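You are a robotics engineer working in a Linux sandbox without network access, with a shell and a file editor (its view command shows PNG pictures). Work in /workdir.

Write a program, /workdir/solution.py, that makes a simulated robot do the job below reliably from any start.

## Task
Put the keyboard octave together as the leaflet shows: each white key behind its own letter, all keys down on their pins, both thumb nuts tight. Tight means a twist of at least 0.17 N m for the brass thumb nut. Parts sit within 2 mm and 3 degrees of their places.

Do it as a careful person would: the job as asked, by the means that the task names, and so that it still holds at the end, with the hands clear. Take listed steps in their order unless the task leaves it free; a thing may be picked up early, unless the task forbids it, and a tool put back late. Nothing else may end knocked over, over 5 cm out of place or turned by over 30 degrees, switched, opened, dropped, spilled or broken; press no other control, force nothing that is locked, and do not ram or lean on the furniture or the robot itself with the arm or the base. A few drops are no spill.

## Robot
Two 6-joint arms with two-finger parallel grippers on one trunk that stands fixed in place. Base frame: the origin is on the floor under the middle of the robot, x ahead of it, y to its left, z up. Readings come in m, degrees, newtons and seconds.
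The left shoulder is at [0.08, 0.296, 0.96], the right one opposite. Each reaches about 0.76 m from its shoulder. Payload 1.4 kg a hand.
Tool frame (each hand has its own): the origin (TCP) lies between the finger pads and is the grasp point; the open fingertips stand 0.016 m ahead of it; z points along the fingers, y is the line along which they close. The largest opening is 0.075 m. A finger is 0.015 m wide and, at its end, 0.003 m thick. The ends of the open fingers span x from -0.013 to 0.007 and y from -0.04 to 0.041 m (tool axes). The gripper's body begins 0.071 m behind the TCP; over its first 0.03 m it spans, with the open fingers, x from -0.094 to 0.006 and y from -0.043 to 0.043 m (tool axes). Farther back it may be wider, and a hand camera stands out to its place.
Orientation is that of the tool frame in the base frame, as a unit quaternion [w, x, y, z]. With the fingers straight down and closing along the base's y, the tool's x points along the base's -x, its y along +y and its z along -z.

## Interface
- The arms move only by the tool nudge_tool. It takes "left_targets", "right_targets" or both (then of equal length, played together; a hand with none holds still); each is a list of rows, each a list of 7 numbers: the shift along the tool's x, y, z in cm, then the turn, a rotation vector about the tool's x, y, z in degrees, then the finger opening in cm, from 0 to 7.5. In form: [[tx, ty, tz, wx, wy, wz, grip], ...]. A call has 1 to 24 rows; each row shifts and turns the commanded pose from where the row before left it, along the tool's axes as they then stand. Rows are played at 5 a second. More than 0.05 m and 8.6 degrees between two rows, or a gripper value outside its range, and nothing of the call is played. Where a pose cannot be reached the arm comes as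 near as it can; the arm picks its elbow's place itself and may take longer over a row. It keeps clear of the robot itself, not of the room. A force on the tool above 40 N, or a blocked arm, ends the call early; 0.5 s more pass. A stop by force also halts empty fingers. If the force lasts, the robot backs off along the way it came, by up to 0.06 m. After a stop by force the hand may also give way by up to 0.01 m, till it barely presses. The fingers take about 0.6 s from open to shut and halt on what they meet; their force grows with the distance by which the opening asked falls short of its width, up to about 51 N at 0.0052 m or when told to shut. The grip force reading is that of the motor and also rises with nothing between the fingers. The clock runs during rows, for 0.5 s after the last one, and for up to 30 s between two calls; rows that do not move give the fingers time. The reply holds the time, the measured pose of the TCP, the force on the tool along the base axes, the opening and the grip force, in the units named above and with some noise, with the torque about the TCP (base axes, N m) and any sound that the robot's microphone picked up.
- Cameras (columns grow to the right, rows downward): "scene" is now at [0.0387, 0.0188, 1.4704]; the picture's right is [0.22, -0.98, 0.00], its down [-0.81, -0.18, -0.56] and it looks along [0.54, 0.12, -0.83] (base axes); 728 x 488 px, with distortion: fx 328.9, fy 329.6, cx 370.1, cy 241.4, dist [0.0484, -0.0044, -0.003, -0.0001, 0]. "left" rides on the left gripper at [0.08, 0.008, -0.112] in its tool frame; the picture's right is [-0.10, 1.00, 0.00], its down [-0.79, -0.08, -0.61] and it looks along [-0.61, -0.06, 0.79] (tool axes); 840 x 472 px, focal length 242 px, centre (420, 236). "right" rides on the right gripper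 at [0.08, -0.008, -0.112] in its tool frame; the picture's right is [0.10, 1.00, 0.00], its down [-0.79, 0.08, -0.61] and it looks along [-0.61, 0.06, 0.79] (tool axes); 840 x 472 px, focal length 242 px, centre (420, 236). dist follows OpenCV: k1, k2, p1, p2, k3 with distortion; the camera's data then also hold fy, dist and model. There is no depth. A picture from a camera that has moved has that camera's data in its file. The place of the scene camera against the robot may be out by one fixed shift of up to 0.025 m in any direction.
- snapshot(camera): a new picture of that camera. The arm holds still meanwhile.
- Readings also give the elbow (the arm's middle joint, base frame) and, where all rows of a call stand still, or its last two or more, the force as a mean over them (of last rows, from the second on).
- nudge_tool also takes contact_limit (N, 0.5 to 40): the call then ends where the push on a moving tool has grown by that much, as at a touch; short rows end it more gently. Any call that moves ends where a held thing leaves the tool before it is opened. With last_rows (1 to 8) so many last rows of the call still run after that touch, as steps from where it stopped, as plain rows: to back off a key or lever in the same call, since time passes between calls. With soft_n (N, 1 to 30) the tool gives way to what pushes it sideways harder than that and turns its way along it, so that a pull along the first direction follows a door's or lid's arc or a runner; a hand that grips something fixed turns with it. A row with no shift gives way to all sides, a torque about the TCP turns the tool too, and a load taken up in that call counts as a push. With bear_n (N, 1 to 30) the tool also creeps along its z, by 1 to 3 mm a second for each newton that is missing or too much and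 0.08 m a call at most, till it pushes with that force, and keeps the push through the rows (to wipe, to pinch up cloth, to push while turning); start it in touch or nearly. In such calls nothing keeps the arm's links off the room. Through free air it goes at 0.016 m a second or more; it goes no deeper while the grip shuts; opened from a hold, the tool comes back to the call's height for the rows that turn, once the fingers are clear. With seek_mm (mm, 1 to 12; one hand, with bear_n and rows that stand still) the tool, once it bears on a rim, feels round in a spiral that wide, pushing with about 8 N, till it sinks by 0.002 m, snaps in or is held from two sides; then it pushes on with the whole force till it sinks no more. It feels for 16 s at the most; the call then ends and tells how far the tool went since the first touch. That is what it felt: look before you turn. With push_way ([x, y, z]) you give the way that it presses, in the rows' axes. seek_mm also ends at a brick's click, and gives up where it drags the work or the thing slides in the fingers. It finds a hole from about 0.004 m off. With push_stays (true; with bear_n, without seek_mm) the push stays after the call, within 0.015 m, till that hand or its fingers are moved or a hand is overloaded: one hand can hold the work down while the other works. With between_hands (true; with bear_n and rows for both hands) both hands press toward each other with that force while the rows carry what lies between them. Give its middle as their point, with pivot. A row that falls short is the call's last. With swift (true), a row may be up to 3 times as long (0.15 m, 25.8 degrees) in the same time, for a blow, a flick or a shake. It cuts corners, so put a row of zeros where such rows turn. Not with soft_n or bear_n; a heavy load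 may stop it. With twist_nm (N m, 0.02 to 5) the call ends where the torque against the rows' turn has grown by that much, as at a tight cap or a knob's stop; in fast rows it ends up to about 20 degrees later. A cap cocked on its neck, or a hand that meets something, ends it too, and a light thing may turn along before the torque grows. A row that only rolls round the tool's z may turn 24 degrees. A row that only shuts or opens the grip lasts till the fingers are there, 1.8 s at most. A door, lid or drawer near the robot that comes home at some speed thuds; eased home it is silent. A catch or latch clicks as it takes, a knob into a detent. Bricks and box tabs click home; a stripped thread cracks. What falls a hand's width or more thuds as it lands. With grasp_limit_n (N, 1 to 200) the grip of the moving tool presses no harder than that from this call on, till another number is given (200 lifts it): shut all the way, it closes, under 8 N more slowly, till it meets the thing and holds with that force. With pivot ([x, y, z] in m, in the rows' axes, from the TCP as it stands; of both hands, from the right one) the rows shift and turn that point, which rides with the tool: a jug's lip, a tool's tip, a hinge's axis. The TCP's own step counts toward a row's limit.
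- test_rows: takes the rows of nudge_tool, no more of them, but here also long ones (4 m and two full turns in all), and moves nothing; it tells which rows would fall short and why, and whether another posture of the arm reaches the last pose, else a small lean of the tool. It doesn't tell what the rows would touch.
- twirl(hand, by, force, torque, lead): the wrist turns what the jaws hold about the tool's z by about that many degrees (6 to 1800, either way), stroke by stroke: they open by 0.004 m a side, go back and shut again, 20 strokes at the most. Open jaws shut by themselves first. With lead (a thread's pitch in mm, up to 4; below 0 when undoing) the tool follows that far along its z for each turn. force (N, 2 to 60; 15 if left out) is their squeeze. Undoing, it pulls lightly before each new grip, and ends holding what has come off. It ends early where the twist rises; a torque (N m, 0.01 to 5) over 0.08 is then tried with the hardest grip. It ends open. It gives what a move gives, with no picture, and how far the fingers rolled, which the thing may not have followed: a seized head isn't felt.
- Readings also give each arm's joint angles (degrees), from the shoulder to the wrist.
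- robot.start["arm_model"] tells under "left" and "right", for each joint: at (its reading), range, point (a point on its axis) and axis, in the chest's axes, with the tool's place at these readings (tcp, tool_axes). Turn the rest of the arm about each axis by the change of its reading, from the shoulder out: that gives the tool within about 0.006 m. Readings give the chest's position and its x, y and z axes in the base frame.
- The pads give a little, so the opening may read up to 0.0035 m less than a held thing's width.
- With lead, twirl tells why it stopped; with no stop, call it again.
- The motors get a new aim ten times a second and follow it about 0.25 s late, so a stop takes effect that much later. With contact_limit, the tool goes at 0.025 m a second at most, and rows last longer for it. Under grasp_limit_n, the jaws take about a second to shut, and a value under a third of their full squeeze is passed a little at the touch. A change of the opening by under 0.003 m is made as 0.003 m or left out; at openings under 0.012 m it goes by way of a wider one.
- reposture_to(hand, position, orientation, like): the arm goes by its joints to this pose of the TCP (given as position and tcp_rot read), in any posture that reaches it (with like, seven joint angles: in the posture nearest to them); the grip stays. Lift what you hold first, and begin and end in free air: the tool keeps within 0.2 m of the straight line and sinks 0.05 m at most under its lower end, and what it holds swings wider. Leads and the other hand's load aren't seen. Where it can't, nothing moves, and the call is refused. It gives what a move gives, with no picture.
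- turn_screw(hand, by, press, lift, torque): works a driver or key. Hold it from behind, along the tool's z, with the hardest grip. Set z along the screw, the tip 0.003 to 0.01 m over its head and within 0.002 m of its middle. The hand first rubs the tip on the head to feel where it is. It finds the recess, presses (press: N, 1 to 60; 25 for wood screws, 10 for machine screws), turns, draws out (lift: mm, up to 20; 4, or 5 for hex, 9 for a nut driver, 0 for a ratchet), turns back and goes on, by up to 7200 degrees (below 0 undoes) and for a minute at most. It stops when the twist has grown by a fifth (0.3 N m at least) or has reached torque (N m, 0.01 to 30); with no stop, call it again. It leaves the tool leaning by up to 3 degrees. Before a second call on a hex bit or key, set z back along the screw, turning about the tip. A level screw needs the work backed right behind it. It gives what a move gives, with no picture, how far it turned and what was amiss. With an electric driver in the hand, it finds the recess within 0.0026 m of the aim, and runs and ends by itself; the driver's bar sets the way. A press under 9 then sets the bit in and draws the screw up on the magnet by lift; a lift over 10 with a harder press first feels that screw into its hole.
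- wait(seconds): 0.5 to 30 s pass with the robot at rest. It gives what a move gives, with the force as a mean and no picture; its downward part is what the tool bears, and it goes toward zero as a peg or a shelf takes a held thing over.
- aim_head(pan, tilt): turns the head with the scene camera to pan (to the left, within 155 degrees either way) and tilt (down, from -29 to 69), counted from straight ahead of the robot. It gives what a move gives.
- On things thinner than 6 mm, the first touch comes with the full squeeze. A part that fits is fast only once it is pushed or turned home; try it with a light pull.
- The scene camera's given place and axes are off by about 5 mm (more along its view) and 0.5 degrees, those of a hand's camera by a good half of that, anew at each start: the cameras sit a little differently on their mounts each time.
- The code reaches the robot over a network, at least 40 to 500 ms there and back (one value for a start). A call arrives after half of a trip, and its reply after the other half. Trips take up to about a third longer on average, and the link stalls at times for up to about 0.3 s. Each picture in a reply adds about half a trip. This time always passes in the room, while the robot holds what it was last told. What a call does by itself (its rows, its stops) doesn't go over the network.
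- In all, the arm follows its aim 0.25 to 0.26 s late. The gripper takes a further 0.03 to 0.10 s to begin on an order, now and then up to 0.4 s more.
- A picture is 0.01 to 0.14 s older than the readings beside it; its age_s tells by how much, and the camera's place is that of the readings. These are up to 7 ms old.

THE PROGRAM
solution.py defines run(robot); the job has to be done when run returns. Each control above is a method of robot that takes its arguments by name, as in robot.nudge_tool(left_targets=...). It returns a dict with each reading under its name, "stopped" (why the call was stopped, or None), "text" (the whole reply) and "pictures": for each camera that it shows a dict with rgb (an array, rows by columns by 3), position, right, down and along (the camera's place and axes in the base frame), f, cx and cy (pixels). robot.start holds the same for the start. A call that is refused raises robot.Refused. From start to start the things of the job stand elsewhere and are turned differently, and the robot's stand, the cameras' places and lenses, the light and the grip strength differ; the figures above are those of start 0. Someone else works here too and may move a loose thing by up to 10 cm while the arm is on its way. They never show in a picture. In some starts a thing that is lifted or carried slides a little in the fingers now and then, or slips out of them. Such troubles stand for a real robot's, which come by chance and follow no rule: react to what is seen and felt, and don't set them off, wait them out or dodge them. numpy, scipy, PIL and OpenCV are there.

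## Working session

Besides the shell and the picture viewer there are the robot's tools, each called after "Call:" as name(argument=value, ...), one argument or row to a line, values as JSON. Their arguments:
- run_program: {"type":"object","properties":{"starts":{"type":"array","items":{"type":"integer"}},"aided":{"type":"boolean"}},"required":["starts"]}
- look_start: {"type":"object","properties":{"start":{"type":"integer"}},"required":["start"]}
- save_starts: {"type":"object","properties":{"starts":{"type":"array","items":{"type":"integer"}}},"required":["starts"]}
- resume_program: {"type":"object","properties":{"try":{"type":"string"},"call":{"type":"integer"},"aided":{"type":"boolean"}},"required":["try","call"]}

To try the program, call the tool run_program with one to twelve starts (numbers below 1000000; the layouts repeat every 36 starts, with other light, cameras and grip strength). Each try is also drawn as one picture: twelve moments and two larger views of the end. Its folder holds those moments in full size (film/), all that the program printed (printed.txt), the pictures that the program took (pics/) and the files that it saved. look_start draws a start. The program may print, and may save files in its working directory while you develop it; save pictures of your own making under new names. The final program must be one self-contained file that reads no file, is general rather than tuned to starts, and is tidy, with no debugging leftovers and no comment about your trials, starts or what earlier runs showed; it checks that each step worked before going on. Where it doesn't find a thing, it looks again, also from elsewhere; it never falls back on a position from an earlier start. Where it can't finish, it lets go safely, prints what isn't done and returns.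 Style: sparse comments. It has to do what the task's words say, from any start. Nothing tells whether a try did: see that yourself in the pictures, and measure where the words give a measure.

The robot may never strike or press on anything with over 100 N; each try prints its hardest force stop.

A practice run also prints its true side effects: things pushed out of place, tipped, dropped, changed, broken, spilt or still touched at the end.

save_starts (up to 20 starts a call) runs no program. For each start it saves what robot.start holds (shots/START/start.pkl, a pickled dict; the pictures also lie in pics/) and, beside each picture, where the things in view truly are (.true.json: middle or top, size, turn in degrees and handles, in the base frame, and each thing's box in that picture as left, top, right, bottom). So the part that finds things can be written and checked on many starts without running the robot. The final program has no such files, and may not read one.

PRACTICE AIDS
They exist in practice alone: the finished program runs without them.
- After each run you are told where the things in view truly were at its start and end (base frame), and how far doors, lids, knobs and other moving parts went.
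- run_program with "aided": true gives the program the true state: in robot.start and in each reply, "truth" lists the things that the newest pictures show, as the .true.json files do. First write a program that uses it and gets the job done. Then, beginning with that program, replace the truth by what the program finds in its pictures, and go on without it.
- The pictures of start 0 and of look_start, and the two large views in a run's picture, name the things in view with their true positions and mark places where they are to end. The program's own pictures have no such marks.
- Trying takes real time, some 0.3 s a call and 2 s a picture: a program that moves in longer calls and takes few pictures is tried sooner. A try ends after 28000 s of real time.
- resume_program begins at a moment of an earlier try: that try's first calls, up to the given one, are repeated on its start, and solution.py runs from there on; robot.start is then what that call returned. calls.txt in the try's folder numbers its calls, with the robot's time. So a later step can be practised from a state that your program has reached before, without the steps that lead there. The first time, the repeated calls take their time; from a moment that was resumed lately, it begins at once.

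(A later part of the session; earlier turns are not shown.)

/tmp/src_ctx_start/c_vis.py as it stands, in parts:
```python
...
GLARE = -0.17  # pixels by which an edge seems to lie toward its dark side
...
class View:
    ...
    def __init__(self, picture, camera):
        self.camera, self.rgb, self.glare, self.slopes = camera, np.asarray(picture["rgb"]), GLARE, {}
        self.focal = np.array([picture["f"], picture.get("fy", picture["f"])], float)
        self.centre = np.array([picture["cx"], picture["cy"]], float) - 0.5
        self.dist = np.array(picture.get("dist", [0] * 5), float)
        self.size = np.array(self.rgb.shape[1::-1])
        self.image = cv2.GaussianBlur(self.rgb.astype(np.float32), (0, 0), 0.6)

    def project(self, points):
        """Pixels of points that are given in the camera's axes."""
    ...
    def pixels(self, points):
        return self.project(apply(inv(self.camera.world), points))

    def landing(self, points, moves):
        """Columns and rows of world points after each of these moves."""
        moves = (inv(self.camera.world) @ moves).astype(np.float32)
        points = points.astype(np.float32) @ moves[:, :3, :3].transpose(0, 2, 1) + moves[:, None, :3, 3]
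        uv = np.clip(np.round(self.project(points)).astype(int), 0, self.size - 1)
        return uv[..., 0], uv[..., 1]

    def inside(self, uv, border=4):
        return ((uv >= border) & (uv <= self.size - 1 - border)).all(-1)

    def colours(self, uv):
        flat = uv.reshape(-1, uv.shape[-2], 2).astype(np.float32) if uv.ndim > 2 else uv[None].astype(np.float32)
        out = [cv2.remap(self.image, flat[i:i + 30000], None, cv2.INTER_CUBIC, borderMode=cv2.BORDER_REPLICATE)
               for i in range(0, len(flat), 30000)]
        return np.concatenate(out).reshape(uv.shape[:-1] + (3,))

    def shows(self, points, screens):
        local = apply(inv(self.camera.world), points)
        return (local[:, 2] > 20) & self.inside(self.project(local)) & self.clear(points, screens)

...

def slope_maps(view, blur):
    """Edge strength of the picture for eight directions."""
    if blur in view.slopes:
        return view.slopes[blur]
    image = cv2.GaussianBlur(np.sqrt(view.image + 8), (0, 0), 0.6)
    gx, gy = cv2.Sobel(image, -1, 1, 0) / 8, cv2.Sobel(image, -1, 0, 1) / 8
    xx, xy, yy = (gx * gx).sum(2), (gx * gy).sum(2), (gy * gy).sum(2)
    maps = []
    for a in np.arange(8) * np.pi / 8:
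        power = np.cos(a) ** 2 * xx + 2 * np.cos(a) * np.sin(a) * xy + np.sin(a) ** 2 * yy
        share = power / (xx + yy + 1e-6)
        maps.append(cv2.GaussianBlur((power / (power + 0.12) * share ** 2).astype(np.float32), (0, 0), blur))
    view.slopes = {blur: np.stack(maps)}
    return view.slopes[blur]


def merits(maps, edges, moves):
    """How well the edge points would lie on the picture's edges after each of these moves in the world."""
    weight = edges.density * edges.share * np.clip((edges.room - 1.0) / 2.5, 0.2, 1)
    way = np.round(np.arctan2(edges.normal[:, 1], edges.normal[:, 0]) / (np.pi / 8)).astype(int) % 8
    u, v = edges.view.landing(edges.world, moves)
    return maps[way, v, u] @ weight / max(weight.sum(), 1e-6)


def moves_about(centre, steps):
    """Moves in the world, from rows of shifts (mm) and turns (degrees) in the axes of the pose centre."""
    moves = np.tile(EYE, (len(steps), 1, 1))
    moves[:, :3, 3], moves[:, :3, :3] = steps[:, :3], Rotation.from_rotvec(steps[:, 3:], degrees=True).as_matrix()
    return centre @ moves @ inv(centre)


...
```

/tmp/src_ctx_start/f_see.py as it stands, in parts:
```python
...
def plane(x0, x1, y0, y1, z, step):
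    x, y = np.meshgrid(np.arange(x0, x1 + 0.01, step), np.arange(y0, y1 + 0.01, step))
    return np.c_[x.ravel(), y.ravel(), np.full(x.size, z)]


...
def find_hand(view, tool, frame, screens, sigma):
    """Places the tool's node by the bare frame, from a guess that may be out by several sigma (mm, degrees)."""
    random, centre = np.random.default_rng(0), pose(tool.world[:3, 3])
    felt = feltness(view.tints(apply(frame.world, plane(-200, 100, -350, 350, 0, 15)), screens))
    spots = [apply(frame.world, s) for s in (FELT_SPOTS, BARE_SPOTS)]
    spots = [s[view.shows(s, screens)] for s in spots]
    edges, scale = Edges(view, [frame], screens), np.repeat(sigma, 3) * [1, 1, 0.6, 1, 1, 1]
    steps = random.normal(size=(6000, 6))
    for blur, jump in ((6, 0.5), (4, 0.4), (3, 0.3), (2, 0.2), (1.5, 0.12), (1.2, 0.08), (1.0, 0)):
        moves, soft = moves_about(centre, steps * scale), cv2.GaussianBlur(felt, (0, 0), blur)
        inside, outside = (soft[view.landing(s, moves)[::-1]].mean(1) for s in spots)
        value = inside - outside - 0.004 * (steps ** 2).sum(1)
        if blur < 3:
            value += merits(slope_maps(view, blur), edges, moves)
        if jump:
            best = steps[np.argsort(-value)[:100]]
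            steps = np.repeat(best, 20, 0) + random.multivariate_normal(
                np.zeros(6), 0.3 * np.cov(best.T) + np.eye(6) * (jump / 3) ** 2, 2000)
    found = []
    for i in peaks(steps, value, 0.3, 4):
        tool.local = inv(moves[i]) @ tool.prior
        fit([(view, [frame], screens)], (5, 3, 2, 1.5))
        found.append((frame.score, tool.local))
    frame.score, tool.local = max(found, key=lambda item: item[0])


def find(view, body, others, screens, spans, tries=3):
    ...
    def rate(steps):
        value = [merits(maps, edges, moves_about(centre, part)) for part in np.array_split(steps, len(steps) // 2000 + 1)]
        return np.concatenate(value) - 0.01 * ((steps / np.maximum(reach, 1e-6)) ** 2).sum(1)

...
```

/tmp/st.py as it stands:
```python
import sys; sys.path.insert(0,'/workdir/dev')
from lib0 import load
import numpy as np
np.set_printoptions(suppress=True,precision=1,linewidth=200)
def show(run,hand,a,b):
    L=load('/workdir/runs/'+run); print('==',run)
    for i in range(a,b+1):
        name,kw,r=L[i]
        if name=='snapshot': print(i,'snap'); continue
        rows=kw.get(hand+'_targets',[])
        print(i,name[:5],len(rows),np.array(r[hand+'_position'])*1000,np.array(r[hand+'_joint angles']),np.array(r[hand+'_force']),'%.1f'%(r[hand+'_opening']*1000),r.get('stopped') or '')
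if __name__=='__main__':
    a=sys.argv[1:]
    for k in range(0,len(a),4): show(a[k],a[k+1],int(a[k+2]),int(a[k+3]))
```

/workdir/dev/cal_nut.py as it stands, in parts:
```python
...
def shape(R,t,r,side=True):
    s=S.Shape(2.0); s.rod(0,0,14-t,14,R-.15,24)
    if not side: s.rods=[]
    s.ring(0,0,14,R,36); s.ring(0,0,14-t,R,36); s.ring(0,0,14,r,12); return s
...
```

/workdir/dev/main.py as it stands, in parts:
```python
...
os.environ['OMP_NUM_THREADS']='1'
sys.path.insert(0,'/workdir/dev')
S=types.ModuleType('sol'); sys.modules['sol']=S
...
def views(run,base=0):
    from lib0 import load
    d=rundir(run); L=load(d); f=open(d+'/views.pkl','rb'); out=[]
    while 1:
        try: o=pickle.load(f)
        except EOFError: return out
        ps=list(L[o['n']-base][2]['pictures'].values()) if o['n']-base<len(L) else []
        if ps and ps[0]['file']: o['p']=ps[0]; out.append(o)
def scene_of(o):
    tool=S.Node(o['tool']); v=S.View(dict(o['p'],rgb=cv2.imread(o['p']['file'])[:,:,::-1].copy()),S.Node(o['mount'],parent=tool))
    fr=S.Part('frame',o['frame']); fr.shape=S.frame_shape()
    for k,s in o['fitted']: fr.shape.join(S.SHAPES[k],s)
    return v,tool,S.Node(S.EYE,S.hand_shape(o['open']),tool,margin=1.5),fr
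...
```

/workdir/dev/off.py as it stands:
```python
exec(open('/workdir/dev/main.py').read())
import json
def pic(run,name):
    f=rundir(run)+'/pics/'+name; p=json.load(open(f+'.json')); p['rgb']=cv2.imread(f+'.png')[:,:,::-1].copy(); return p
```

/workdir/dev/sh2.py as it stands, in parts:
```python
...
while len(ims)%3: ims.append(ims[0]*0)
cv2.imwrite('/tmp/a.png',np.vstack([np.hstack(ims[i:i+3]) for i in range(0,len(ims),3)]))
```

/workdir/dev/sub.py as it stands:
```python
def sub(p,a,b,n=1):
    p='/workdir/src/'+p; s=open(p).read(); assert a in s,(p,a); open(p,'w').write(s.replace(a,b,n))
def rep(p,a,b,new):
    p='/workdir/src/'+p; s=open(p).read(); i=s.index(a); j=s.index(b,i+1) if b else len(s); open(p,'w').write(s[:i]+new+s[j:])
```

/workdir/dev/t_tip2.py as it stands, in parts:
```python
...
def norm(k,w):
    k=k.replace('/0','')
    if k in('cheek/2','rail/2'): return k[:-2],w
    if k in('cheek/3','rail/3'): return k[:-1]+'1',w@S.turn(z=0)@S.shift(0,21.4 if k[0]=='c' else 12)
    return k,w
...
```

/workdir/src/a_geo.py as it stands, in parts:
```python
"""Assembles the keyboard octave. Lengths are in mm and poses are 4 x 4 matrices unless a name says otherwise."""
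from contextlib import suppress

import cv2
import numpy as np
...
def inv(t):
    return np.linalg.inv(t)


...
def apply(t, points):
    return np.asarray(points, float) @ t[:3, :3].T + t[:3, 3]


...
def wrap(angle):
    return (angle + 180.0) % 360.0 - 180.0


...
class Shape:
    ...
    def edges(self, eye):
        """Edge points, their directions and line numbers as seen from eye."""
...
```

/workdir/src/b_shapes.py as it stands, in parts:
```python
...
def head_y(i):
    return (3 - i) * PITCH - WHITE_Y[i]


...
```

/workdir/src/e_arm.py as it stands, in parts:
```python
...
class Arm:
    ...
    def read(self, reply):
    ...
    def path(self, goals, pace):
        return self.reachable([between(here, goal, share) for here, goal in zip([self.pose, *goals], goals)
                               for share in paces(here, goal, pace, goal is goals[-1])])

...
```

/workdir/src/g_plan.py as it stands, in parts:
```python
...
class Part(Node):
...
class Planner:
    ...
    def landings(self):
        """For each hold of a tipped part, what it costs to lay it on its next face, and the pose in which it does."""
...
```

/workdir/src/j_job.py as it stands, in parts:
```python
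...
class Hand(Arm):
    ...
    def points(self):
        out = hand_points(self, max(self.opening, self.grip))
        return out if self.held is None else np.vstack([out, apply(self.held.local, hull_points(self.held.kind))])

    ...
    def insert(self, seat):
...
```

```bash
cd /workdir && sed -i 's/name,kw,r=L\[i\]/name,kw,r=L[i][:3]/' /tmp/st.py && python /tmp/st.py 038_start87 left 510 520 038_start63 left 264 274 038_start93 left 297 307 038_start61 right 611 621
```

```text
== 038_start87
510 nudge 6 [ 485.8 -169.8  796.7] [ 46.3  76.8   0.   27.8  39.8  81.1 -11.2] [-3.2  3.9  0. ] 46.5 
511 snap
512 nudge 8 [ 483.2 -167.6  771. ] [ 46.3  77.5   0.   31.8  35.7  81.  -11.1] [-6.9  6.8 -0.4] 46.5 
513 nudge 3 [ 484.5 -168.4  774.1] [ 46.2  77.5   0.   31.4  35.9  81.  -11.2] [-7.2  7.2  1.1] 46.5 
514 nudge 2 [ 483.8 -169.2  774.1] [ 46.2  77.4   0.   31.5  35.8  80.7 -11.1] [ 1.1 -0.9  0.5] 46.5 
515 nudge 2 [ 483.5 -168.3  774.5] [ 46.2  77.6   0.   31.   36.5  80.7 -11.3] [-7.7  7.5  0.3] 46.5 
516 nudge 3 [ 480.5 -165.3  768. ] [ 46.2  77.3   0.   32.7  35.8  80.7 -11.3] [ 4.6 -4.2 -0.6] 46.5 
517 nudge 3 [ 482.2 -166.7  768.8] [ 46.2  77.4   0.   32.6  35.4  80.7 -11.3] [-0.8  0.6 -0.5] 46.5 
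518 nudge 3 [ 482.2 -166.3  768.5] [ 46.1  77.3   0.   32.9  35.3  80.6 -11.3] [ 2.9 -2.9 -0.6] 46.5 
519 nudge 3 [ 482.3 -165.9  768.6] [ 46.1  77.1   0.   33.3  35.   80.6 -11.3] [ 9.1 -9.6  0.8] 26.3 
520 nudge 7 [ 477.9 -160.9  786. ] [ 46.1  75.7   0.   31.5  39.8  80.7 -11.4] [-4.2  4.4 -1.1] 26.3 
== 038_start63
264 nudge 5 [709.1 196.8 793.6] [ 9.9 77.3  0.  30.2 30.7 95.7  9.1] [3.5 0.  0.2] 32.1 
265 snap
266 nudge 9 [711.4 195.  770.6] [10.  80.1  0.  30.  27.8 95.5  9.1] [-11.4   1.7   0.4] 32.1 
267 nudge 4 [703.4 196.2 757.3] [ 9.8 79.9  0.  32.4 27.4 95.1  9.3] [-4.3  0.  -0.3] 32.1 
268 nudge 3 [707.7 194.4 760.7] [ 9.9 79.9  0.  32.2 26.4 94.9  9.2] [-9.1  1.2 -0.2] 32.1 
269 nudge 3 [712.6 195.  769.6] [ 9.8 80.   0.  30.6 26.9 95.1  9.2] [-6.3  1.2 -0.1] 32.1 
270 nudge 5 [707.8 195.1 757.2] [ 9.8 81.5  0.  29.5 28.  94.7  9.1] [-3.8  1.2 -0.9] 32.1 
271 nudge 3 [711.5 194.2 767.1] [ 9.8 81.6  0.  27.4 29.2 94.7  9.4] [-7.   0.1  0.6] 32.1 
272 nudge 3 [709.5 194.7 765.8] [ 9.8 81.6  0.  27.4 29.8 94.7  9.2] [-1.3  0.3  0.7] 32.1 
273 nudge 3 [709.6 194.8 765.9] [ 9.8 81.6  0.  27.5 29.7 94.7  9.2] [0.6 0.2 0.2] 10.8 
274 nudge 7 [708.6 194.9 790.8] [ 9.8 79.7  0.  25.5 33.7 94.7  9.2] [ 2.8 -1.1 -1.4] 10.8 
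== 038_start93
297 nudge 6 [694.4 221.9 807. ] [ 7.5 69.4  0.  42.1 28.2 93.5  6.5] [-11.    1.5  -0.3] 31.9 
298 snap
299 nudge 9 [694.7 220.1 777.5] [ 7.6 72.3  0.  43.2 24.5 93.5  6.9] [1.7 0.6 0.4] 31.9 
300 nudge 3 [693.  220.9 773.9] [ 7.6 72.2  0.  43.9 24.1 93.8  6.9] [-2.8  0.7 -0.2] 31.9 
301 nudge 3 [693.1 220.1 773.9] [ 7.7 72.2  0.  43.9 24.1 93.9  6.9] [-0.3  0.7 -0.9] 31.9 
302 nudge 2 [693.  221.5 773.9] [ 7.7 72.2  0.  43.9 24.1 94.2  6.6] [ 4.4  0.  -0.5] 31.9 
303 nudge 2 [692.1 220.5 771.3] [ 7.8 72.2  0.  44.5 23.5 94.1  6.8] [10.4 -1.  -0.6] 31.9 
304 nudge 2 [698.8 220.9 782. ] [ 7.7 72.2  0.  42.8 23.9 94.3  6.7] [-7.4  2.5  0.8] 31.9 
305 nudge 3 [694.5 221.1 779.9] [ 7.7 72.3  0.  42.5 25.3 94.2  6.9] [-15.4   2.7   0.9] 31.9 
306 nudge 3 [696.9 220.5 783.4] [ 7.7 72.3  0.  41.9 25.5 94.2  6.9] [-5.   1.9  1. ] 10.8 
307 nudge 7 [693.9 221.4 806.9] [ 7.7 71.1  0.  38.3 31.4 94.2  6.9] [10.9 -0.9 -0.2] 10.8 
== 038_start61
611 nudge 6 [ 679.1 -355.6  791.3] [-10.5  76.1   0.   31.3  42.1  59.4 -44. ] [-0.5  0.1  0.4] 46.8 
612 snap
613 nudge 8 [ 681.  -355.3  778.3] [-10.5  76.2   0.   34.3  38.2  59.4 -44. ] [-8.8  1.4 -0.1] 46.8 
614 nudge 3 [ 678.8 -355.9  769.1] [-10.6  77.6   0.   33.1  38.9  59.3 -44. ] [-9.   3.1 -0.1] 46.8 
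615 nudge 3 [ 682.6 -355.7  778.5] [-10.5  77.7   0.   31.3  39.8  59.1 -43.9] [-7.   1.3  1.3] 46.8 
616 nudge 3 [ 674.8 -354.2  763. ] [-10.6  79.    0.   31.3  40.9  59.  -44.1] [-6.2  1.5  0.2] 46.8 
617 nudge 3 [ 689.4 -357.   788.5] [-10.6  78.9   0.   27.   41.6  58.9 -44.1] [-1.3 -0.4  2.5] 46.8 
618 nudge 4 [ 674.1 -354.5  763.7] [-10.7  79.6   0.   29.8  42.1  58.6 -44.5] [-8.8  2.6 -0.4] 46.8 
619 nudge 3 [ 679.2 -354.9  763.7] [-10.7  79.7   0.   30.2  40.3  58.6 -44.2] [ 9.2 -1.9 -1.8] 46.8 
620 nudge 3 [ 679.9 -354.8  764.8] [-10.6  79.6   0.   30.1  40.2  58.6 -44.2] [ 1.3 -0.1 -0.2] 26.1 
621 nudge 7 [ 677.2 -354.5  780. ] [-10.7  79.    0.   27.7  44.1  58.6 -44.3] [ 9.9 -1.6 -2.1] 26.1 
```

```bash
cd /workdir && cat dev/lib0.py | head -60; ls -la --time-style=full-iso runs/038_start88 runs/038_start88/pics | head -40; ls -la --time-style=full-iso runs/038_start8[37]/trace.txt runs/038_start93/trace.txt; free -m; dmesg 2>/dev/null | tail -5; cat /sys/fs/cgroup/memory.max /sys/fs/cgroup/memory.peak /sys/fs/cgroup/memory.events 2>/dev/null
```

```text
import numpy as np, time, pickle, os
from scipy.spatial.transform import Rotation as Rot
def q2R(q): return Rot.from_quat([q[1],q[2],q[3],q[0]]).as_matrix()
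def R2q(R):
    q=Rot.from_matrix(R).as_quat(); return [q[3],q[0],q[1],q[2]]
def rv(v): return Rot.from_rotvec(v).as_matrix()
def logR(R): return Rot.from_matrix(R).as_rotvec()
def Rz(a): return rv([0,0,np.radians(a)])
def Ry(a): return rv([0,np.radians(a),0])
def Rx(a): return rv([np.radians(a),0,0])
DOWN=np.diag([-1.,1,-1])
def ori(yaw,tilt): return Rz(yaw)@Ry(-tilt)@DOWN
J=[0,1,3,4,5,6]
class Kin:
    def __init__(s,m,chest):
        s.at=np.array(m['at'])[J]; s.rng=np.array(m['range'])[J]
        s.pt=np.array(m['point'])[J]+chest; s.ax=np.array(m['axis'],float)[J]; s.ax/=np.linalg.norm(s.ax,axis=1)[:,None]
        s.tcp=np.array(m['tcp'])+chest
        u,_,vt=np.linalg.svd(np.array(m['tool_axes']).T); s.R=u@vt
    def fk(s,q,jac=False):
        R=np.eye(3);t=np.zeros(3);A=[];P=[]
        for i in range(6):
            A.append(R@s.ax[i]);P.append(R@s.pt[i]+t)
            r=rv(s.ax[i]*np.radians(q[i]-s.at[i])); t=t+R@(s.pt[i]-r@s.pt[i]); R=R@r
        p=R@s.tcp+t
        if jac:
            A=np.array(A);P=np.array(P)
            return p,R@s.R,np.vstack([np.cross(A,p-P).T,A.T])
        return p,R@s.R
    def ik(s,p,R,q0=None):
        q=np.array(s.at if q0 is None else q0,float)
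        for i in range(60):
            pp,RR,Jm=s.fk(q,True)
            e=np.r_[p-pp,0.2*logR(R@RR.T)]; Jm[3:]*=0.2
            if np.linalg.norm(e)<1e-5: break
            d=np.linalg.solve(Jm.T@Jm+1e-5*np.eye(6),Jm.T@e); d*=min(1,0.4/np.abs(d).max())
            q=np.clip(q+np.degrees(d),s.rng[:,0],s.rng[:,1])
        return q,np.linalg.norm(e)
class Arm:
    def __init__(s,robot,h):
        s.r=robot;s.h=h;st=robot.start
        s.kin=Kin(st['arm_model'][h],np.array(st['chest position'])) if 'arm_model' in st else None
        s.read(st); s.cp=s.p.copy(); s.cR=s.R.copy(); s.g=s.open*100
    def read(s,r):
        h=s.h; s.last=r
        s.p=np.array(r[h+'_position']); s.R=q2R(r[h+'_tcp_rot']); s.open=r[h+'_opening']; s.f=np.array(r[h+'_force']); s.q=np.array(r[h+'_joint angles'])[J]
    def rows(s,p,R,g=None,step=0.03,astep=7,n=None):
        if g is not None: s.g=g
        g=min(7.5,s.g)
        w=logR(s.cR.T@R); d=p-s.cp
        if n is None: n=int(max(1,np.ceil(np.linalg.norm(d)/step),np.ceil(np.degrees(np.linalg.norm(w))/astep)))
        out=[]
        for i in range(n):
            out.append([*(100*s.cR.T@d/n),*np.degrees(w/n),g]); s.cR=s.cR@rv(w/n)
        s.cp=np.array(p,float); s.cR=R.copy()
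        return [[float(x) for x in r] for r in out]
    def go(s,p,R,g=None,step=0.03,still=0,n=None,**kw):
        rows=s.rows(np.array(p,float),R,g,step,n=n)+[[0,0,0,0,0,0,float(min(7.5,s.g))]]*still
        for i in range(0,len(rows),24):
            t=time.time()
runs/038_start88:
total 1604
drwxr-xr-x   4 agent agent    4096 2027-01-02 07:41:01.069958046 +0000 .
drwxr-xr-x 112 agent agent    4096 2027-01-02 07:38:18.409978316 +0000 ..
-rw-r--r--   1 agent agent     335 1970-01-01 00:00:00.000000000 +0000 calls.txt
drwxr-xr-x   2 agent agent    4096 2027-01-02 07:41:00.825958036 +0000 film
-rw-r--r--   1 agent agent 1573342 1970-01-01 00:00:00.000000000 +0000 film.png
-rw-r--r--   1 agent agent   35802 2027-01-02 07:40:23.593956465 +0000 log.pkl
drwxr-xr-x   2 agent agent    4096 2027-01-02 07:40:23.531303129 +0000 pics
-rw-r--r--   1 agent agent       0 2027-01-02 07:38:18.785951201 +0000 printed.txt
-rw-r--r--   1 agent agent      70 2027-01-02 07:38:18.429184799 +0000 solution.py
-rw-r--r--   1 agent agent     406 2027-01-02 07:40:02.590589821 +0000 trace.txt

runs/038_start88/pics:
total 5868
drwxr-xr-x 2 agent agent   4096 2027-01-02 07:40:23.531303129 +0000 .
drwxr-xr-x 4 agent agent   4096 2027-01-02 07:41:01.069958046 +0000 ..
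-rw-r--r-- 1 agent agent    200 1970-01-01 00:00:00.000000000 +0000 000_left.json
-rw-r--r-- 1 agent agent 606550 1970-01-01 00:00:00.000000000 +0000 000_left.png
-rw-r--r-- 1 agent agent    197 1970-01-01 00:00:00.000000000 +0000 000_right.json
-rw-r--r-- 1 agent agent 654651 1970-01-01 00:00:00.000000000 +0000 000_right.png
-rw-r--r-- 1 agent agent    274 1970-01-01 00:00:00.000000000 +0000 000_scene.json
-rw-r--r-- 1 agent agent 560325 1970-01-01 00:00:00.000000000 +0000 000_scene.png
-rw-r--r-- 1 agent agent    274 1970-01-01 00:00:00.000000000 +0000 006_scene.json
-rw-r--r-- 1 agent agent 554407 1970-01-01 00:00:00.000000000 +0000 006_scene.png
-rw-r--r-- 1 agent agent    198 1970-01-01 00:00:00.000000000 +0000 009_left.json
-rw-r--r-- 1 agent agent 595013 1970-01-01 00:00:00.000000000 +0000 009_left.png
-rw-r--r-- 1 agent agent    197 1970-01-01 00:00:00.000000000 +0000 011_left.json
-rw-r--r-- 1 agent agent 582827 1970-01-01 00:00:00.000000000 +0000 011_left.png
-rw-r--r-- 1 agent agent    197 1970-01-01 00:00:00.000000000 +0000 014_left.json
-rw-r--r-- 1 agent agent 588444 1970-01-01 00:00:00.000000000 +0000 014_left.png
-rw-r--r-- 1 agent agent    197 1970-01-01 00:00:00.000000000 +0000 016_left.json
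-rw-r--r-- 1 agent agent 590561 1970-01-01 00:00:00.000000000 +0000 016_left.png
-rw-r--r-- 1 agent agent    198 1970-01-01 00:00:00.000000000 +0000 019_left.json
-rw-r--r-- 1 agent agent 611568 1970-01-01 00:00:00.000000000 +0000 019_left.png
-rw-r--r-- 1 agent agent    195 1970-01-01 00:00:00.000000000 +0000 021_left.json
-rw-r--r-- 1 agent agent 589935 1970-01-01 00:00:00.000000000 +0000 021_left.png
-rw-r--r-- 1 agent agent 34940 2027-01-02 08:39:49.746106880 +0000 runs/038_start83/trace.txt
-rw-r--r-- 1 agent agent 22146 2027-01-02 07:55:02.437993533 +0000 runs/038_start87/trace.txt
-rw-r--r-- 1 agent agent 34627 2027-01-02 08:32:19.848456271 +0000 runs/038_start93/trace.txt
               total        used        free      shared  buff/cache   available
Mem:            3984         391        3488          13         360        3593
Swap:              0           0           0
```

Call:
save_starts(
  starts=[88,62,65],
)

```text
shots/88: start.pkl, pics/000_scene.true.json, pics/000_right.true.json, pics/000_left.true.json
shots/62: start.pkl, pics/000_scene.true.json, pics/000_right.true.json, pics/000_left.true.json
shots/65: start.pkl, pics/000_scene.true.json, pics/000_right.true.json, pics/000_left.true.json
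```

```bash
cd /workdir && head -14 src/a_geo.py && grep -n "slopes" src/*.py dev/*.py | cut -c1-120; python - <<'E'
import sys; sys.path.insert(0,'/workdir/dev')
from sub import *
C='c_vis.py'
sub(C,"self.camera, self.rgb, self.glare, self.slopes = camera, np.asarray(picture[\"rgb\"]), GLARE, {}","self.camera, self.rgb, self.glare = camera, np.asarray(picture[\"rgb\"]), GLARE")
sub(C,"def slope_maps(view, blur):","@lru_cache(maxsize=1)\ndef slope_maps(view, blur):")
sub(C,"""    if blur in view.slopes:
        return view.slopes[blur]
""","")
sub(C,"""    view.slopes = {blur: np.stack(maps)}
    return view.slopes[blur]
""","    return np.stack(maps)\n")
rep(C,"    def landing(self","    def inside(",'''    def landings(self, points, moves):
        """Rows and columns of world points after each of these moves, batch by batch."""
        for batch in np.array_split((inv(self.camera.world) @ moves).astype(np.float32), len(moves) // 300 + 1):
            moved = points.astype(np.float32) @ batch[:, :3, :3].transpose(0, 2, 1) + batch[:, None, :3, 3]
            uv = np.clip(np.round(self.project(moved)).astype(int), 0, self.size - 1)
            yield uv[..., 1], uv[..., 0]

''')
sub(C,"""    u, v = edges.view.landing(edges.world, moves)
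    return maps[way, v, u] @ weight / max(weight.sum(), 1e-6)
""","""    return np.concatenate([maps[way, v, u] @ weight for v, u in edges.view.landings(edges.world, moves)]) / max(weight.sum(), 1e-6)
""")
F='f_see.py'
sub(F,"(soft[view.landing(s, moves)[::-1]].mean(1) for s in spots)","(np.concatenate([soft[cells].mean(1) for cells in view.landings(s, moves)]) for s in spots)")
sub(F,"""        value = [merits(maps, edges, moves_about(centre, part)) for part in np.array_split(steps, len(steps) // 2000 + 1)]
        return np.concatenate(value) - 0.01""","""        return merits(maps, edges, moves_about(centre, steps)) - 0.01""")
sub('a_geo.py',"from contextlib import suppress\n","from contextlib import suppress\nfrom functools import lru_cache\n")
E
grep -n "landing(" src/*.py; time python /tmp/r88.py 2>&1 | cut -c1-160; grep -n "dot\|survey=\|carry" runs/038_start62/trace.txt | sed -n 1,40p | cut -c1-210
```

```text
"""Assembles the keyboard octave. Lengths are in mm and poses are 4 x 4 matrices unless a name says otherwise."""
from contextlib import suppress

import cv2
import numpy as np
from scipy.optimize import linear_sum_assignment
from scipy.spatial import ConvexHull, cKDTree
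from scipy.spatial.transform import Rotation

TABLE = 740.0
EYE = np.eye(4)
UP = np.array([0.0, 0.0, 1.0])


src/c_vis.py:29:        self.camera, self.rgb, self.glare, self.slopes = camera, np.asarray(picture["rgb"]), GLARE, {}
src/c_vis.py:225:    if blur in view.slopes:
src/c_vis.py:226:        return view.slopes[blur]
src/c_vis.py:235:    view.slopes = {blur: np.stack(maps)}
src/c_vis.py:236:    return view.slopes[blur]
start (112, 112)
find_frame base 12 peak 57 MB (141, 181)
find_table base 23 peak 89 MB (159, 211)
find_parts base 24 peak 91 MB (147, 214)
find_table base 24 peak 89 MB (159, 218)
find_ground base 24 peak 65 MB (155, 218)
   0    0  survey= frame [610.88  67.64   0.1 ] 0.90 A(662,238,-1)0.00 F(482,243,-3)0.00 B(468,352,6)0.00 C(479,294,2)0.00 D(681,390,-20)0.00 G(660,287,-2)0.00 
fit_mount base 56 peak 106 MB (237, 237)
find_hand base 53 peak 105 MB (239, 238)
find_hand base 53 peak 105 MB (239, 238)
find_hand base 53 peak 105 MB (239, 238)
find_hand base 53 peak 105 MB (239, 238)
find_hand base 53 peak 105 MB (239, 238)
find_hand base 53 peak 105 MB (239, 238)
   0    0  calibrate= left off [ 0.13 -0.68  1.33 -2.73  0.39 -0.44] base [ 5.21  0.52 -1.89  0.2  -0.16 -0.01]
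carry base 48 peak 68 MB (239, 238)
1:   5   12  survey= frame [542.28 -24.5    0.49] 0.87 A(605,129,7)0.00 G(590,196,-1)0.00 F(433,141,-4)0.00 E(484,310,0)0.00 D(630,243,178)0.00 C(398,195,-4)0.00 B(407,260,1)0.00 black(385,-184,-24)0.50 black(3
6:  37  114  carry rail(364,-3,74)0.62 right cost 9.8 tilt 20 at [-55.   0.   4.] -> [324.   8.  90.]
15:  55  146  carry= None real 239
21:  82  190  survey= frame [450.99 -27.23   0.86] 0.86 A(606,128,9)0.00 F(433,141,-4)0.00 G(590,195,-1)0.00 E(484,310,0)0.00 D(631,243,178)0.00 B(407,260,1)0.00 C(398,195,-4)0.00 black(385,-184,-24)0.51 black(
23:  82  190  carry C(398,195,-4)0.00 left cost 0.5 tilt 20 at [-25.   0.   4.] -> None
37: 116  261  carry= None real 396
41: 118  264  carry D(631,243,178)0.00 left cost 12.8 tilt 36 at [16.  0.  4.] -> [ 459. -189.  120.]
42: 120  269    locate RAISED Mislaid("the key D has another key's dot")
43: 120  269   pick RAISED Mislaid("the key D has another key's dot")
44: 120  269  carry RAISED Mislaid("the key D has another key's dot")
45: 125  281  survey= frame [451.06 -27.19   0.81] 0.88 A(606,128,9)0.00 G(590,195,-1)0.00 F(433,141,-4)0.00 E(484,310,0)0.00 D(631,243,178)0.00 B(407,260,1)0.00 black(385,-184,-24)0.49 black(415,-404,28)0.40 b
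46: 125  281  carry D(631,243,178)0.00 left cost 14.6 tilt 20 at [16.  0.  4.] -> [ 341.  187. -165.]
47: 127  300    locate RAISED Mislaid("the key D has another key's dot")
48: 127  300   pick RAISED Mislaid("the key D has another key's dot")
49: 127  300  carry RAISED Mislaid("the key D has another key's dot")
50: 132  312  survey= frame [451.06 -27.1    0.74] 0.89 A(606,128,9)0.00 G(590,195,-1)0.00 F(433,141,-4)0.00 E(484,310,0)0.00 D(631,243,178)0.00 B(407,260,1)0.00 black(385,-184,-24)0.51 black(425,-277,1)0.42 bl
51: 132  312  carry D(631,243,178)0.00 left cost 14.7 tilt 28 at [16.  0.  4.] -> [ 341.  187. -165.]
53: 137  336    locate RAISED Mislaid("the key D has another key's dot")
54: 137  336   pick RAISED Mislaid("the key D has another key's dot")
55: 137  336  carry RAISED Mislaid("the key D has another key's dot")
56: 142  348  survey= frame [451.04 -27.06   0.73] 0.89 A(606,128,9)0.00 G(589,195,-1)0.00 F(433,141,-4)0.00 E(484,310,0)0.00 D(631,243,178)0.00 B(407,260,1)0.00 black(385,-184,-24)0.50 black(415,-404,28)0.39 b
57: 142  348  carry D(631,243,178)0.00 left cost 14.7 tilt 28 at [-10.   0.   4.] -> [ 341.  187. -165.]
58: 144  369    locate RAISED Mislaid("the key D has another key's dot")
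59: 144  369   pick RAISED Mislaid("the key D has another key's dot")
60: 144  369  carry RAISED Mislaid("the key D has another key's dot")
61: 149  381  survey= frame [451.11 -27.06   0.69] 0.90 A(606,128,9)0.00 G(590,195,-1)0.00 F(433,141,-4)0.00 E(484,310,0)0.00 D(631,243,178)0.00 B(407,260,1)0.00 black(385,-184,-24)0.47 black(383,-239,6)0.41 bl
62: 149  381  carry D(631,243,178)0.00 left cost 14.7 tilt 20 at [-10.   0.   4.] -> [ 341.  187. -165.]
63: 151  401    locate RAISED Mislaid("the key D has another key's dot")
64: 151  401   pick RAISED Mislaid("the key D has another key's dot")
65: 151  401  carry RAISED Mislaid("the key D has another key's dot")
66: 156  413  survey= frame [451.12 -27.11   0.76] 0.89 A(606,128,9)0.00 G(590,195,-1)0.00 F(433,141,-4)0.00 E(484,310,0)0.00 D(631,243,178)0.00 B(407,260,1)0.00 black(385,-184,-24)0.45 black(383,-239,6)0.41 bl
67: 156  413  carry D(631,243,178)0.00 left cost 14.9 tilt 28 at [-45.   0.   4.] -> [ 341.  187. -165.]
76: 175  461  carry= None real 592
77: 175  461  carry D(387,199,-165)0.00 right cost 9.4 tilt 36 at [-45.   0.   4.] -> [ 497. -279.  -75.]
79: 182  480    locate RAISED Mislaid("the key D has another key's dot")
80: 182  480   pick RAISED Mislaid("the key D has another key's dot")
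81: 182  480  carry RAISED Mislaid("the key D has another key's dot")
82: 187  496  survey= frame [451.04 -27.1    0.72] 0.89 D(387,199,-165)0.00 A(606,128,9)0.00 G(590,195,-1)0.00 F(433,141,-4)0.00 E(484,310,0)0.00 B(407,260,1)0.00 black(385,-185,-24)0.49 black(383,-239,6)0.42 b
83: 187  496  carry D(387,199,-165)0.00 right cost 10.4 tilt 47 at [-95.   0.   4.] -> [ 497. -279.  -75.]
86: 190  522  carry= None real 647
real	0m22.148s
user	0m21.782s
sys	0m0.382s
```

```bash
cd /workdir && cat > /tmp/hue.py <<'E'
exec(open('/workdir/dev/rp.py').read())
out=[]; tiles=[]
for run in sys.argv[1:]:
  for o in views(run):
    if o['what']!='locate': continue
    parts=[S.Part(k,w) for k,w in o['loose']]
    tip=S.apply(o['tool'],S.TIP)
    key=min(parts,key=lambda p:np.linalg.norm((S.apply(p.world,p.shape.points)-tip)[:,:2],axis=1).min())
    if key.kind not in S.LETTERS: continue
    v,tool,hand,fr=scene_of(o)
    if not v.shows(S.apply(key.world,[(S.DOT_X,0,17)]),[hand])[0]: continue
    y=S.head_y(S.LETTERS.index(key.kind))
    spots=(S.plane(-4.5,4.5,-4.5,4.5,16,1.5)+(S.DOT_X,y,0),S.plane(-92,-84,-5,5,16,2)+(0,y,0))
    dot,white=(v.colours(v.pixels(S.apply(key.world,s))).mean(0)+1 for s in spots)
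    r,g,b=dot/white; hue=np.degrees(np.arctan2(g-b,r-g)); d=S.wrap(hue-S.HUES[key.kind])
    out.append((key.kind,d,np.hypot(g-b,r-g)))
    if abs(d)>12:
        print(run,o['n'],key.kind,'off %.0f sat %.2f'%(d,np.hypot(g-b,r-g)),dot.round(),white.round())
        u,w=v.pixels(S.apply(key.world,[(S.DOT_X,y,16)]))[0].astype(int); im=cv2.copyMakeBorder(v.rgb,40,40,40,40,0)[w:w+80,u:u+80,::-1][::-1,::-1]
        tiles.append(cv2.resize(im,None,fx=2.5,fy=2.5))
for k in S.LETTERS: print(k,np.round([d for n,d,s in out if n==k]).astype(int))
if tiles: cv2.imwrite('/tmp/a.png',np.hstack(tiles[:8]))
E
python /tmp/hue.py 38.62 38.65 38.83 38.93 38.58 38.59 38.60 38.61 38.64 2>&1 | cut -c1-200
```

```text
38.62 120 D off -27 sat 0.11 [199. 181. 167.] [208. 213. 196.]
38.62 127 D off -22 sat 0.15 [214. 185. 167.] [224. 229. 209.]
38.62 135 D off -17 sat 0.16 [211. 180. 161.] [222. 227. 208.]
38.62 137 D off -23 sat 0.13 [204. 180. 164.] [213. 219. 200.]
38.62 144 D off -26 sat 0.14 [207. 180. 164.] [214. 219. 199.]
38.62 151 D off -24 sat 0.14 [217. 190. 173.] [226. 231. 210.]
38.62 158 D off -20 sat 0.16 [206. 177. 159.] [210. 214. 195.]
38.62 160 D off -20 sat 0.15 [187. 161. 144.] [193. 197. 179.]
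38.62 180 D off -20 sat 0.14 [213. 175. 151.] [222. 215. 189.]
38.62 182 D off -25 sat 0.10 [227. 196. 172.] [248. 240. 210.]
38.62 195 D off -16 sat 0.17 [193. 163. 143.] [191. 195. 176.]
38.62 200 D off -13 sat 0.18 [205. 168. 144.] [200. 198. 177.]
38.62 202 D off -14 sat 0.17 [193. 159. 137.] [194. 191. 172.]
38.65 116 D off -18 sat 0.13 [228. 196. 174.] [245. 246. 222.]
38.65 118 D off -22 sat 0.08 [245. 223. 204.] [256. 256. 236.]
38.65 126 D off -20 sat 0.10 [227. 203. 182.] [242. 242. 219.]
38.65 128 D off -18 sat 0.09 [230. 208. 186.] [248. 247. 224.]
38.83 215 F off 23 sat 0.12 [178. 199. 170.] [255. 243. 211.]
C [-4 -3  9 -1 -5 -7 -3 -2 -5 -4 -3 -3 -5 -2 -5 -5 -5 -5]
D [-27 -22 -17 -23 -26 -24 -20 -20 -20 -25 -16 -13 -14  -1  -1 -18 -22 -20 -18  -1  -1  -6  -5   3   6  -5 -10  -3  -3  -4  -1  -2]
E [ 1  0 -4 -4 -2 -1  6  0 -2  2  4  0 -1 -1 -2]
F [ 8  7 23 10  6  9  6  9  9  9 10 11]
G [5 4 6 5 5 3 3 1 2 2 3 3 5 3 2]
A [-2 -5 -3 -2 -5 -4 -4 -1 -1 -1 -3 -4 -1 -1 -1 -1 -1]
B [-2 -2  8 11 -3 -3 -3 -3  1  7  4  0 -3 -5 -5 -6 -2 -5 -5 -5 -4]
```

View /tmp/a.png

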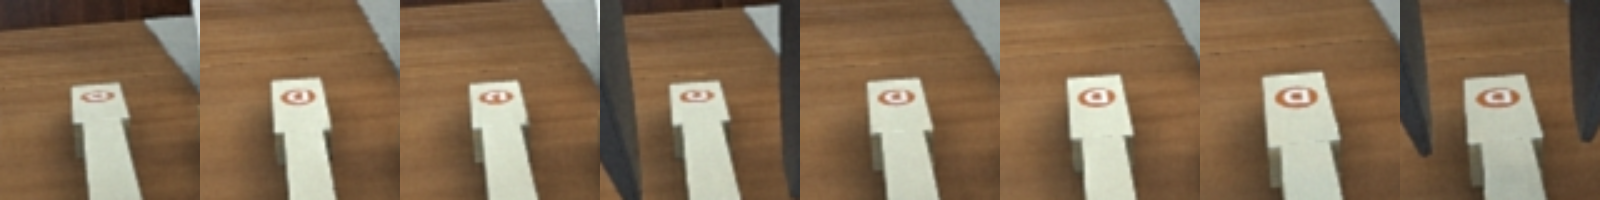

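```bash
cd /workdir && ctx(){ f=runs/038_start$1/trace.txt; n=$(grep -n "$2" $f | head -1 | cut -d: -f1); echo "== $1 $2"; sed -n "$((n-$3)),$((n+$4))p" $f | cut -c1-150; }; ctx 83 STOPPED 8 3; ctx 83 "not between" 14 12; ctx 60 "not between" 10 8; ctx 93 "beside" 14 2; ctx 61 "out of reach" 5 2; ctx 61 "passed its limit" 8 2; grep -h -A1 "try_nut $" runs/038*/trace.txt | grep sight | cut -c1-120
```

```text
== 83 STOPPED
 423  679    sight= [-0.72  0.39  1.33 -0.29  0.04  0.49] fr 0.88 held 0.81 [ 0.1  -0.62  0.53]
 426  684  carry= None real 817
 428  685   sight=  fr 0.92
 428  685  inspect= [-0.05  0.08  0.   -0.07  0.02  0.02] 0.92
 428  685  checkpoint 428 8
 428  685  carry black(458,-265,3)0.35 right cost 0.6 tilt 20 at [-22.   0.  18.] -> None
 430  690    locate= 0.42/128 fix [ 10.31 -10.87   7.32] yaw 3.7
 432  694    locate= 0.92/74 fix [ 10.97 -11.14   6.83] yaw 3.7
 434  697    STOPPED stopped in row 1 (right hand): the force on the tool passed its limit at 40 N (the readings are from after the stop); the command
 435  698   pick RAISED Stopped('the right arm stopped (stopped in row 1 (right hand): the force on the tool passed its limit at 40 N (the readings ar
 435  698  carry RAISED Stopped('the right arm stopped (stopped in row 1 (right hand): the force on the tool passed its limit at 40 N (the readings ar
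 440  708  survey= frame [455.4  -13.02   1.71] 0.89 black(459,-266,2)0.34 black(568,-300,-1)0.28 black(486,-385,-8)0.28 rail(374,-282,89)0.55 cheek(6
== 83 not between
 870 1394    sight=  fr 0.83
 870 1394   inspect= [0.02 0.03 3.08 0.02 0.02 0.  ] 0.99
 892 1424   wrench= 0.10 idle 0.05 at 12
 894 1429   stroke= [-0.54 -1.29  1.41 -0.31 -0.05 -0.22] tq 0.04 open 40.2
 895 1429    sight=  fr 0.83
 895 1429   inspect= [ 0.01  0.04  2.91  0.11  0.4  -0.  ] 0.99
 900 1436    STOPPED stopped in row 5 (left hand): the torque grew by the amount asked; the commanded pose is now the measured one
 901 1437   stroke RAISED Stopped('the left arm stopped (stopped in row 5 (left hand): the torque grew by the amount asked; the commanded pose is now 
 919 1461   wrench= 0.18 idle 0.05 at 7
 921 1466   stroke= [-0.27 -0.15  1.73 -0.33 -0.11 -0.23] tq -0.12 open 39.6
 925 1478   stroke= [ 1.47 -1.51  0.31 -0.49 -0.39  0.83] tq 0.05 open 22.2
 927 1484   stroke= [-0.07 -3.12  4.98 -0.98  0.08 -0.14] tq -0.06 open 40.2
 933 1497   stroke= [ 0.94 -1.62 -0.72 -0.68 -0.07  0.31] tq 0.00 open 22.8
 935 1504   stroke= [  3.24 -11.22  11.21  -2.79  -0.74  -0.03] tq 0.04 open 39.6
 939 1510  tighten RAISED Mislaid('the thumb nut is not between the fingers')
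 944 1521  survey= frame [454.46 -11.62   2.21] 0.87 nut(618,-340,0)0.47 missing []
 944 1521  tighten left tilt 20 60..-110
 947 1528    sight=  fr 0.84
 947 1528   inspect= [ 0.02  0.01  0.01  0.09 -0.   -0.  ] 0.91
 949 1530    sight=  fr 0.85
 949 1530   inspect= [ 0.03  0.05  1.52  0.1   0.4  -0.  ] 0.98
 952 1540   stroke= [ 2.59 -0.14  0.43 -0.04 -0.81  0.24] tq -0.01 open 22.2
 954 1546   stroke= [ 0.33  0.25  1.56 -0.14 -0.09 -0.34] tq -0.01 open 40.2
 955 1546    sight=  fr 0.85
 955 1546   inspect= [ 0.11  0.09  1.01  0.14 -0.02 -0.  ] 0.95
 959 1557   stroke= [ 1.21 -1.02  0.61 -0.16 -0.46  0.58] tq 0.03 open 22.5
 961 1563   stroke= [ 0.13 -0.01  0.69 -0.14 -0.05 -0.18] tq -0.01 open 39.6
== 60 not between
 577 1044    work_down= True
 579 1049    lower= True [-0.2   0.56  3.62  0.1  -0.21  0.  ]
 580 1049    sight= [-0.34  0.63  3.91  0.2  -0.35  0.02] fr 0.92 held 0.95 [-0.25  3.51 -1.06]
 583 1055  carry= None real 1172
 585 1057   sight=  fr 0.91
 585 1057  inspect= [-0.09  0.08  0.03 -0.11  0.03  0.01] 0.97
 585 1057  checkpoint 585 2
 585 1057  carry nut(407,-189,0)0.62 left cost 1.6 tilt 28 at [-2.  0.  4.] -> None
 587 1063    locate= 1.00/58 fix [-3.11  5.19 -3.99] yaw -59.9
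 589 1066    locate= 0.99/60 fix [-3.12  6.97 -4.97] yaw -59.9
 597 1080   pick RAISED Mislaid('the thumb nut is not between the fingers')
 597 1080  carry RAISED Mislaid('the thumb nut is not between the fingers')
 603 1097  survey= frame [447.24  80.82   0.07] 0.85 nut(407,-190,0)0.59 nut(498,-226,0)0.54 missing []
 603 1097  carry nut(407,-190,0)0.59 left cost 2.1 tilt 36 at [-2.  0.  4.] -> None
 606 1109    locate= 0.98/58 fix [-2.19  3.   -3.86] yaw -60.0
 608 1112    locate= 0.97/58 fix [-1.7   3.12 -4.06] yaw -60.0
 617 1126   pick= open 22.4 score 0.92 in hand [ 0.06 -0.05  0.33  0.   -0.14 -0.  ]
 617 1126   thread nut
 619 1132    sight= [-1.41  2.06 23.78  0.27  0.76  0.42] fr 0.85 held 0.86 [ 0.3   0.21 -0.03]
== 93 beside
 878 1515  carry nut(640,-100,-79)0.38 right cost 2.1 tilt 36 at [-2.  0.  4.] -> None
 880 1520    locate= 1.00/57 fix [1.35 3.42 2.45] yaw 20.3
 882 1522    locate= 0.75/58 fix [2.34 1.71 2.46] yaw 20.3
 892 1534   pick= open 22.6 score 0.79 in hand [-0.96  0.07 -0.48 -0.02 -1.26 -0.  ]
 892 1534   thread nut
 894 1538    sight= [-4.25  0.52 21.44  0.51  0.43  0.21] fr 0.87 held 0.73 [-2.07  0.16 -1.52]
 902 1548    sight= [ 1.66  0.21 17.14  0.56 -0.6   0.22] fr 0.87 held 0.75 [-1.67 -0.04 -1.6 ]
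 904 1550    sight= [ 1.5  -0.32 16.86  0.44 -0.31  0.17] fr 0.87 held 0.73 [-1.49 -0.16 -1.45]
 905 1552    dip= True [-0.98 -0.35  7.77  0.64  0.61  0.1 ]
 905 1552    work_down 5.4
 907 1554     sight= [-0.55 -0.06  4.87  0.12  0.06 -0.09] fr 0.87 held 0.70 [-1.36 -0.41 -1.63]
 907 1554    work_down= True
 907 1554   try_nut 
 909 1556    sight= [-0.74  0.04  2.6   0.2  -0.36 -0.08] fr 0.87 held 0.75 [-1.32 -0.79 -2.16]
 909 1556   try_nut RAISED Trouble('the thumb nut is beside its stud')
 909 1556  carry RAISED Trouble('the thumb nut is beside its stud')
 910 1559   set_down right
== 61 out of reach
 335  558  inspect= [-0.02 -0.02  0.01 -0.04 -0.01 -0.1 ] 0.99
 335  558  checkpoint 335 10
 335  558  carry black(274,-171,-18)0.41 left cost 1.0 tilt 20 at [-22.   0.  18.] -> None
 337  562    locate= 0.52/169 fix [-0.5   2.41 -2.63] yaw -19.4
 339  565    locate= 0.85/91 fix [-0.69  1.91 -2.48] yaw -19.3
 341  569    TEXT left hand out of reach, approached as far as the arm can: row 1 (row 1: the arm would meet the robot's body; short by 0.012 m and 2.
 342  570   pick RAISED Stopped('the left arm stopped (out of reach)')
 342  570  carry RAISED Stopped('the left arm stopped (out of reach)')
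== 61 passed its limit
 433  734    sight= [ 1.06 -0.09  0.66 -0.08  0.03  0.01] fr 0.87 held 0.68 [-0.05 -1.49  0.09]
 436  740  carry= None real 859
 438  742   sight=  fr 0.88
 438  742  inspect= [ 0.11 -0.02 -0.    0.02  0.05 -0.05] 0.87
 438  742  checkpoint 438 8
 438  742  carry black(335,-265,-12)0.38 right cost 0.6 tilt 20 at [-22.   0.  18.] -> None
 442  757    locate= 0.44/125 fix [0.45 1.36 1.12] yaw -12.3
 444  760    locate= 0.94/95 fix [0.54 1.59 1.18] yaw -12.3
 448  766    STOPPED stopped in row 1 (right hand): the force on the tool passed its limit at 40 N (the readings are from after the stop); the command
 449  767   pick RAISED Stopped('the right arm stopped (stopped in row 1 (right hand): the force on the tool passed its limit at 40 N (the readings ar
 449  767  carry RAISED Stopped('the right arm stopped (stopped in row 1 (right hand): the force on the tool passed its limit at 40 N (the readings ar
 678 1266    sight= [-0.09  0.12  6.27  0.21  0.12 -0.14] fr 0.92 held 0.95 [-0.86  0.64 -0.16]
 865 1698    sight= [ 0.17 -0.4   6.3   0.26 -0.03  0.1 ] fr 0.86 held 0.97 [-1.02  0.26 -0.08]
 810 1469    sight= [-0.38 -0.14  6.69 -0.28 -0.41 -0.1 ] fr 0.89 held 0.95 [-0.13  0.33 -0.39]
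 989 1900    sight= [-0.9   0.09  6.44  0.53  0.21 -0.05] fr 0.94 held 0.98 [-1.    0.88  0.28]
 633 1155    sight= [ 0.42  0.07  5.71 -0.03 -0.07 -0.15] fr 0.85 held 0.93 [ 0.51  0.14 -0.68]
 761 1450    sight= [-0.68 -0.03  6.38 -0.08  0.3   0.07] fr 0.88 held 1.00 [-0.12  1.27  0.34]
 760 1336    sight= [-1.06  0.58  6.4   0.01  0.57  0.2 ] fr 0.89 held 0.92 [-1.17 -0.29 -0.33]
 927 1722    sight= [-0.35 -0.38  7.01 -0.02  0.16 -0.14] fr 0.90 held 1.00 [-2.2   0.23  0.64]
 712 1393    sight= [ 0.07  0.38  6.29  0.19 -0.3  -0.18] fr 0.92 held 0.95 [-1.53  0.82  0.39]
 876 1774    sight= [ 0.01  0.37  6.    0.25 -0.16  0.04] fr 0.90 held 1.00 [ 1.41  1.69 -0.17]
 618 1083    sight= [ 0.02  0.31  6.27  0.2  -0.07  0.21] fr 0.89 held 0.98 [ 0.64  0.85 -0.14]
 741 1348    sight= [-0.4   0.1   6.39 -0.43  0.09  0.06] fr 0.94 held 0.98 [0.94 0.53 0.44]
 783 1299    sight= [-0.48  0.58  6.11  0.17  0.44  0.03] fr 0.93 held 0.95 [-1.47  1.52  1.11]
 938 1692    sight= [-0.76  0.32  6.41  0.23  0.07  0.07] fr 0.90 held 0.98 [-1.22 -1.9  -0.09]
 669 1058    sight= [ 0.02  0.28  6.2  -0.01 -0.13 -0.11] fr 0.88 held 0.95 [-0.69  1.69 -0.32]
1032 1670    sight= [-0.74 -0.55  6.62 -0.29  0.3  -0.08] fr 0.91 held 0.98 [-0.28  1.09  0.12]
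 764 1263    sight= [-0.99  0.42  6.66  0.45 -0.1   0.1 ] fr 0.88 held 0.98 [-2.43 -0.6  -0.15]
 909 1556    sight= [-0.74  0.04  2.6   0.2  -0.36 -0.08] fr 0.87 held 0.75 [-1.32 -0.79 -2.16]
 962 1663    sight= [-2.57 -0.26  4.49  0.28  0.38 -0.05] fr 0.87 held 0.84 [-6.2  -0.22 -0.66]
```

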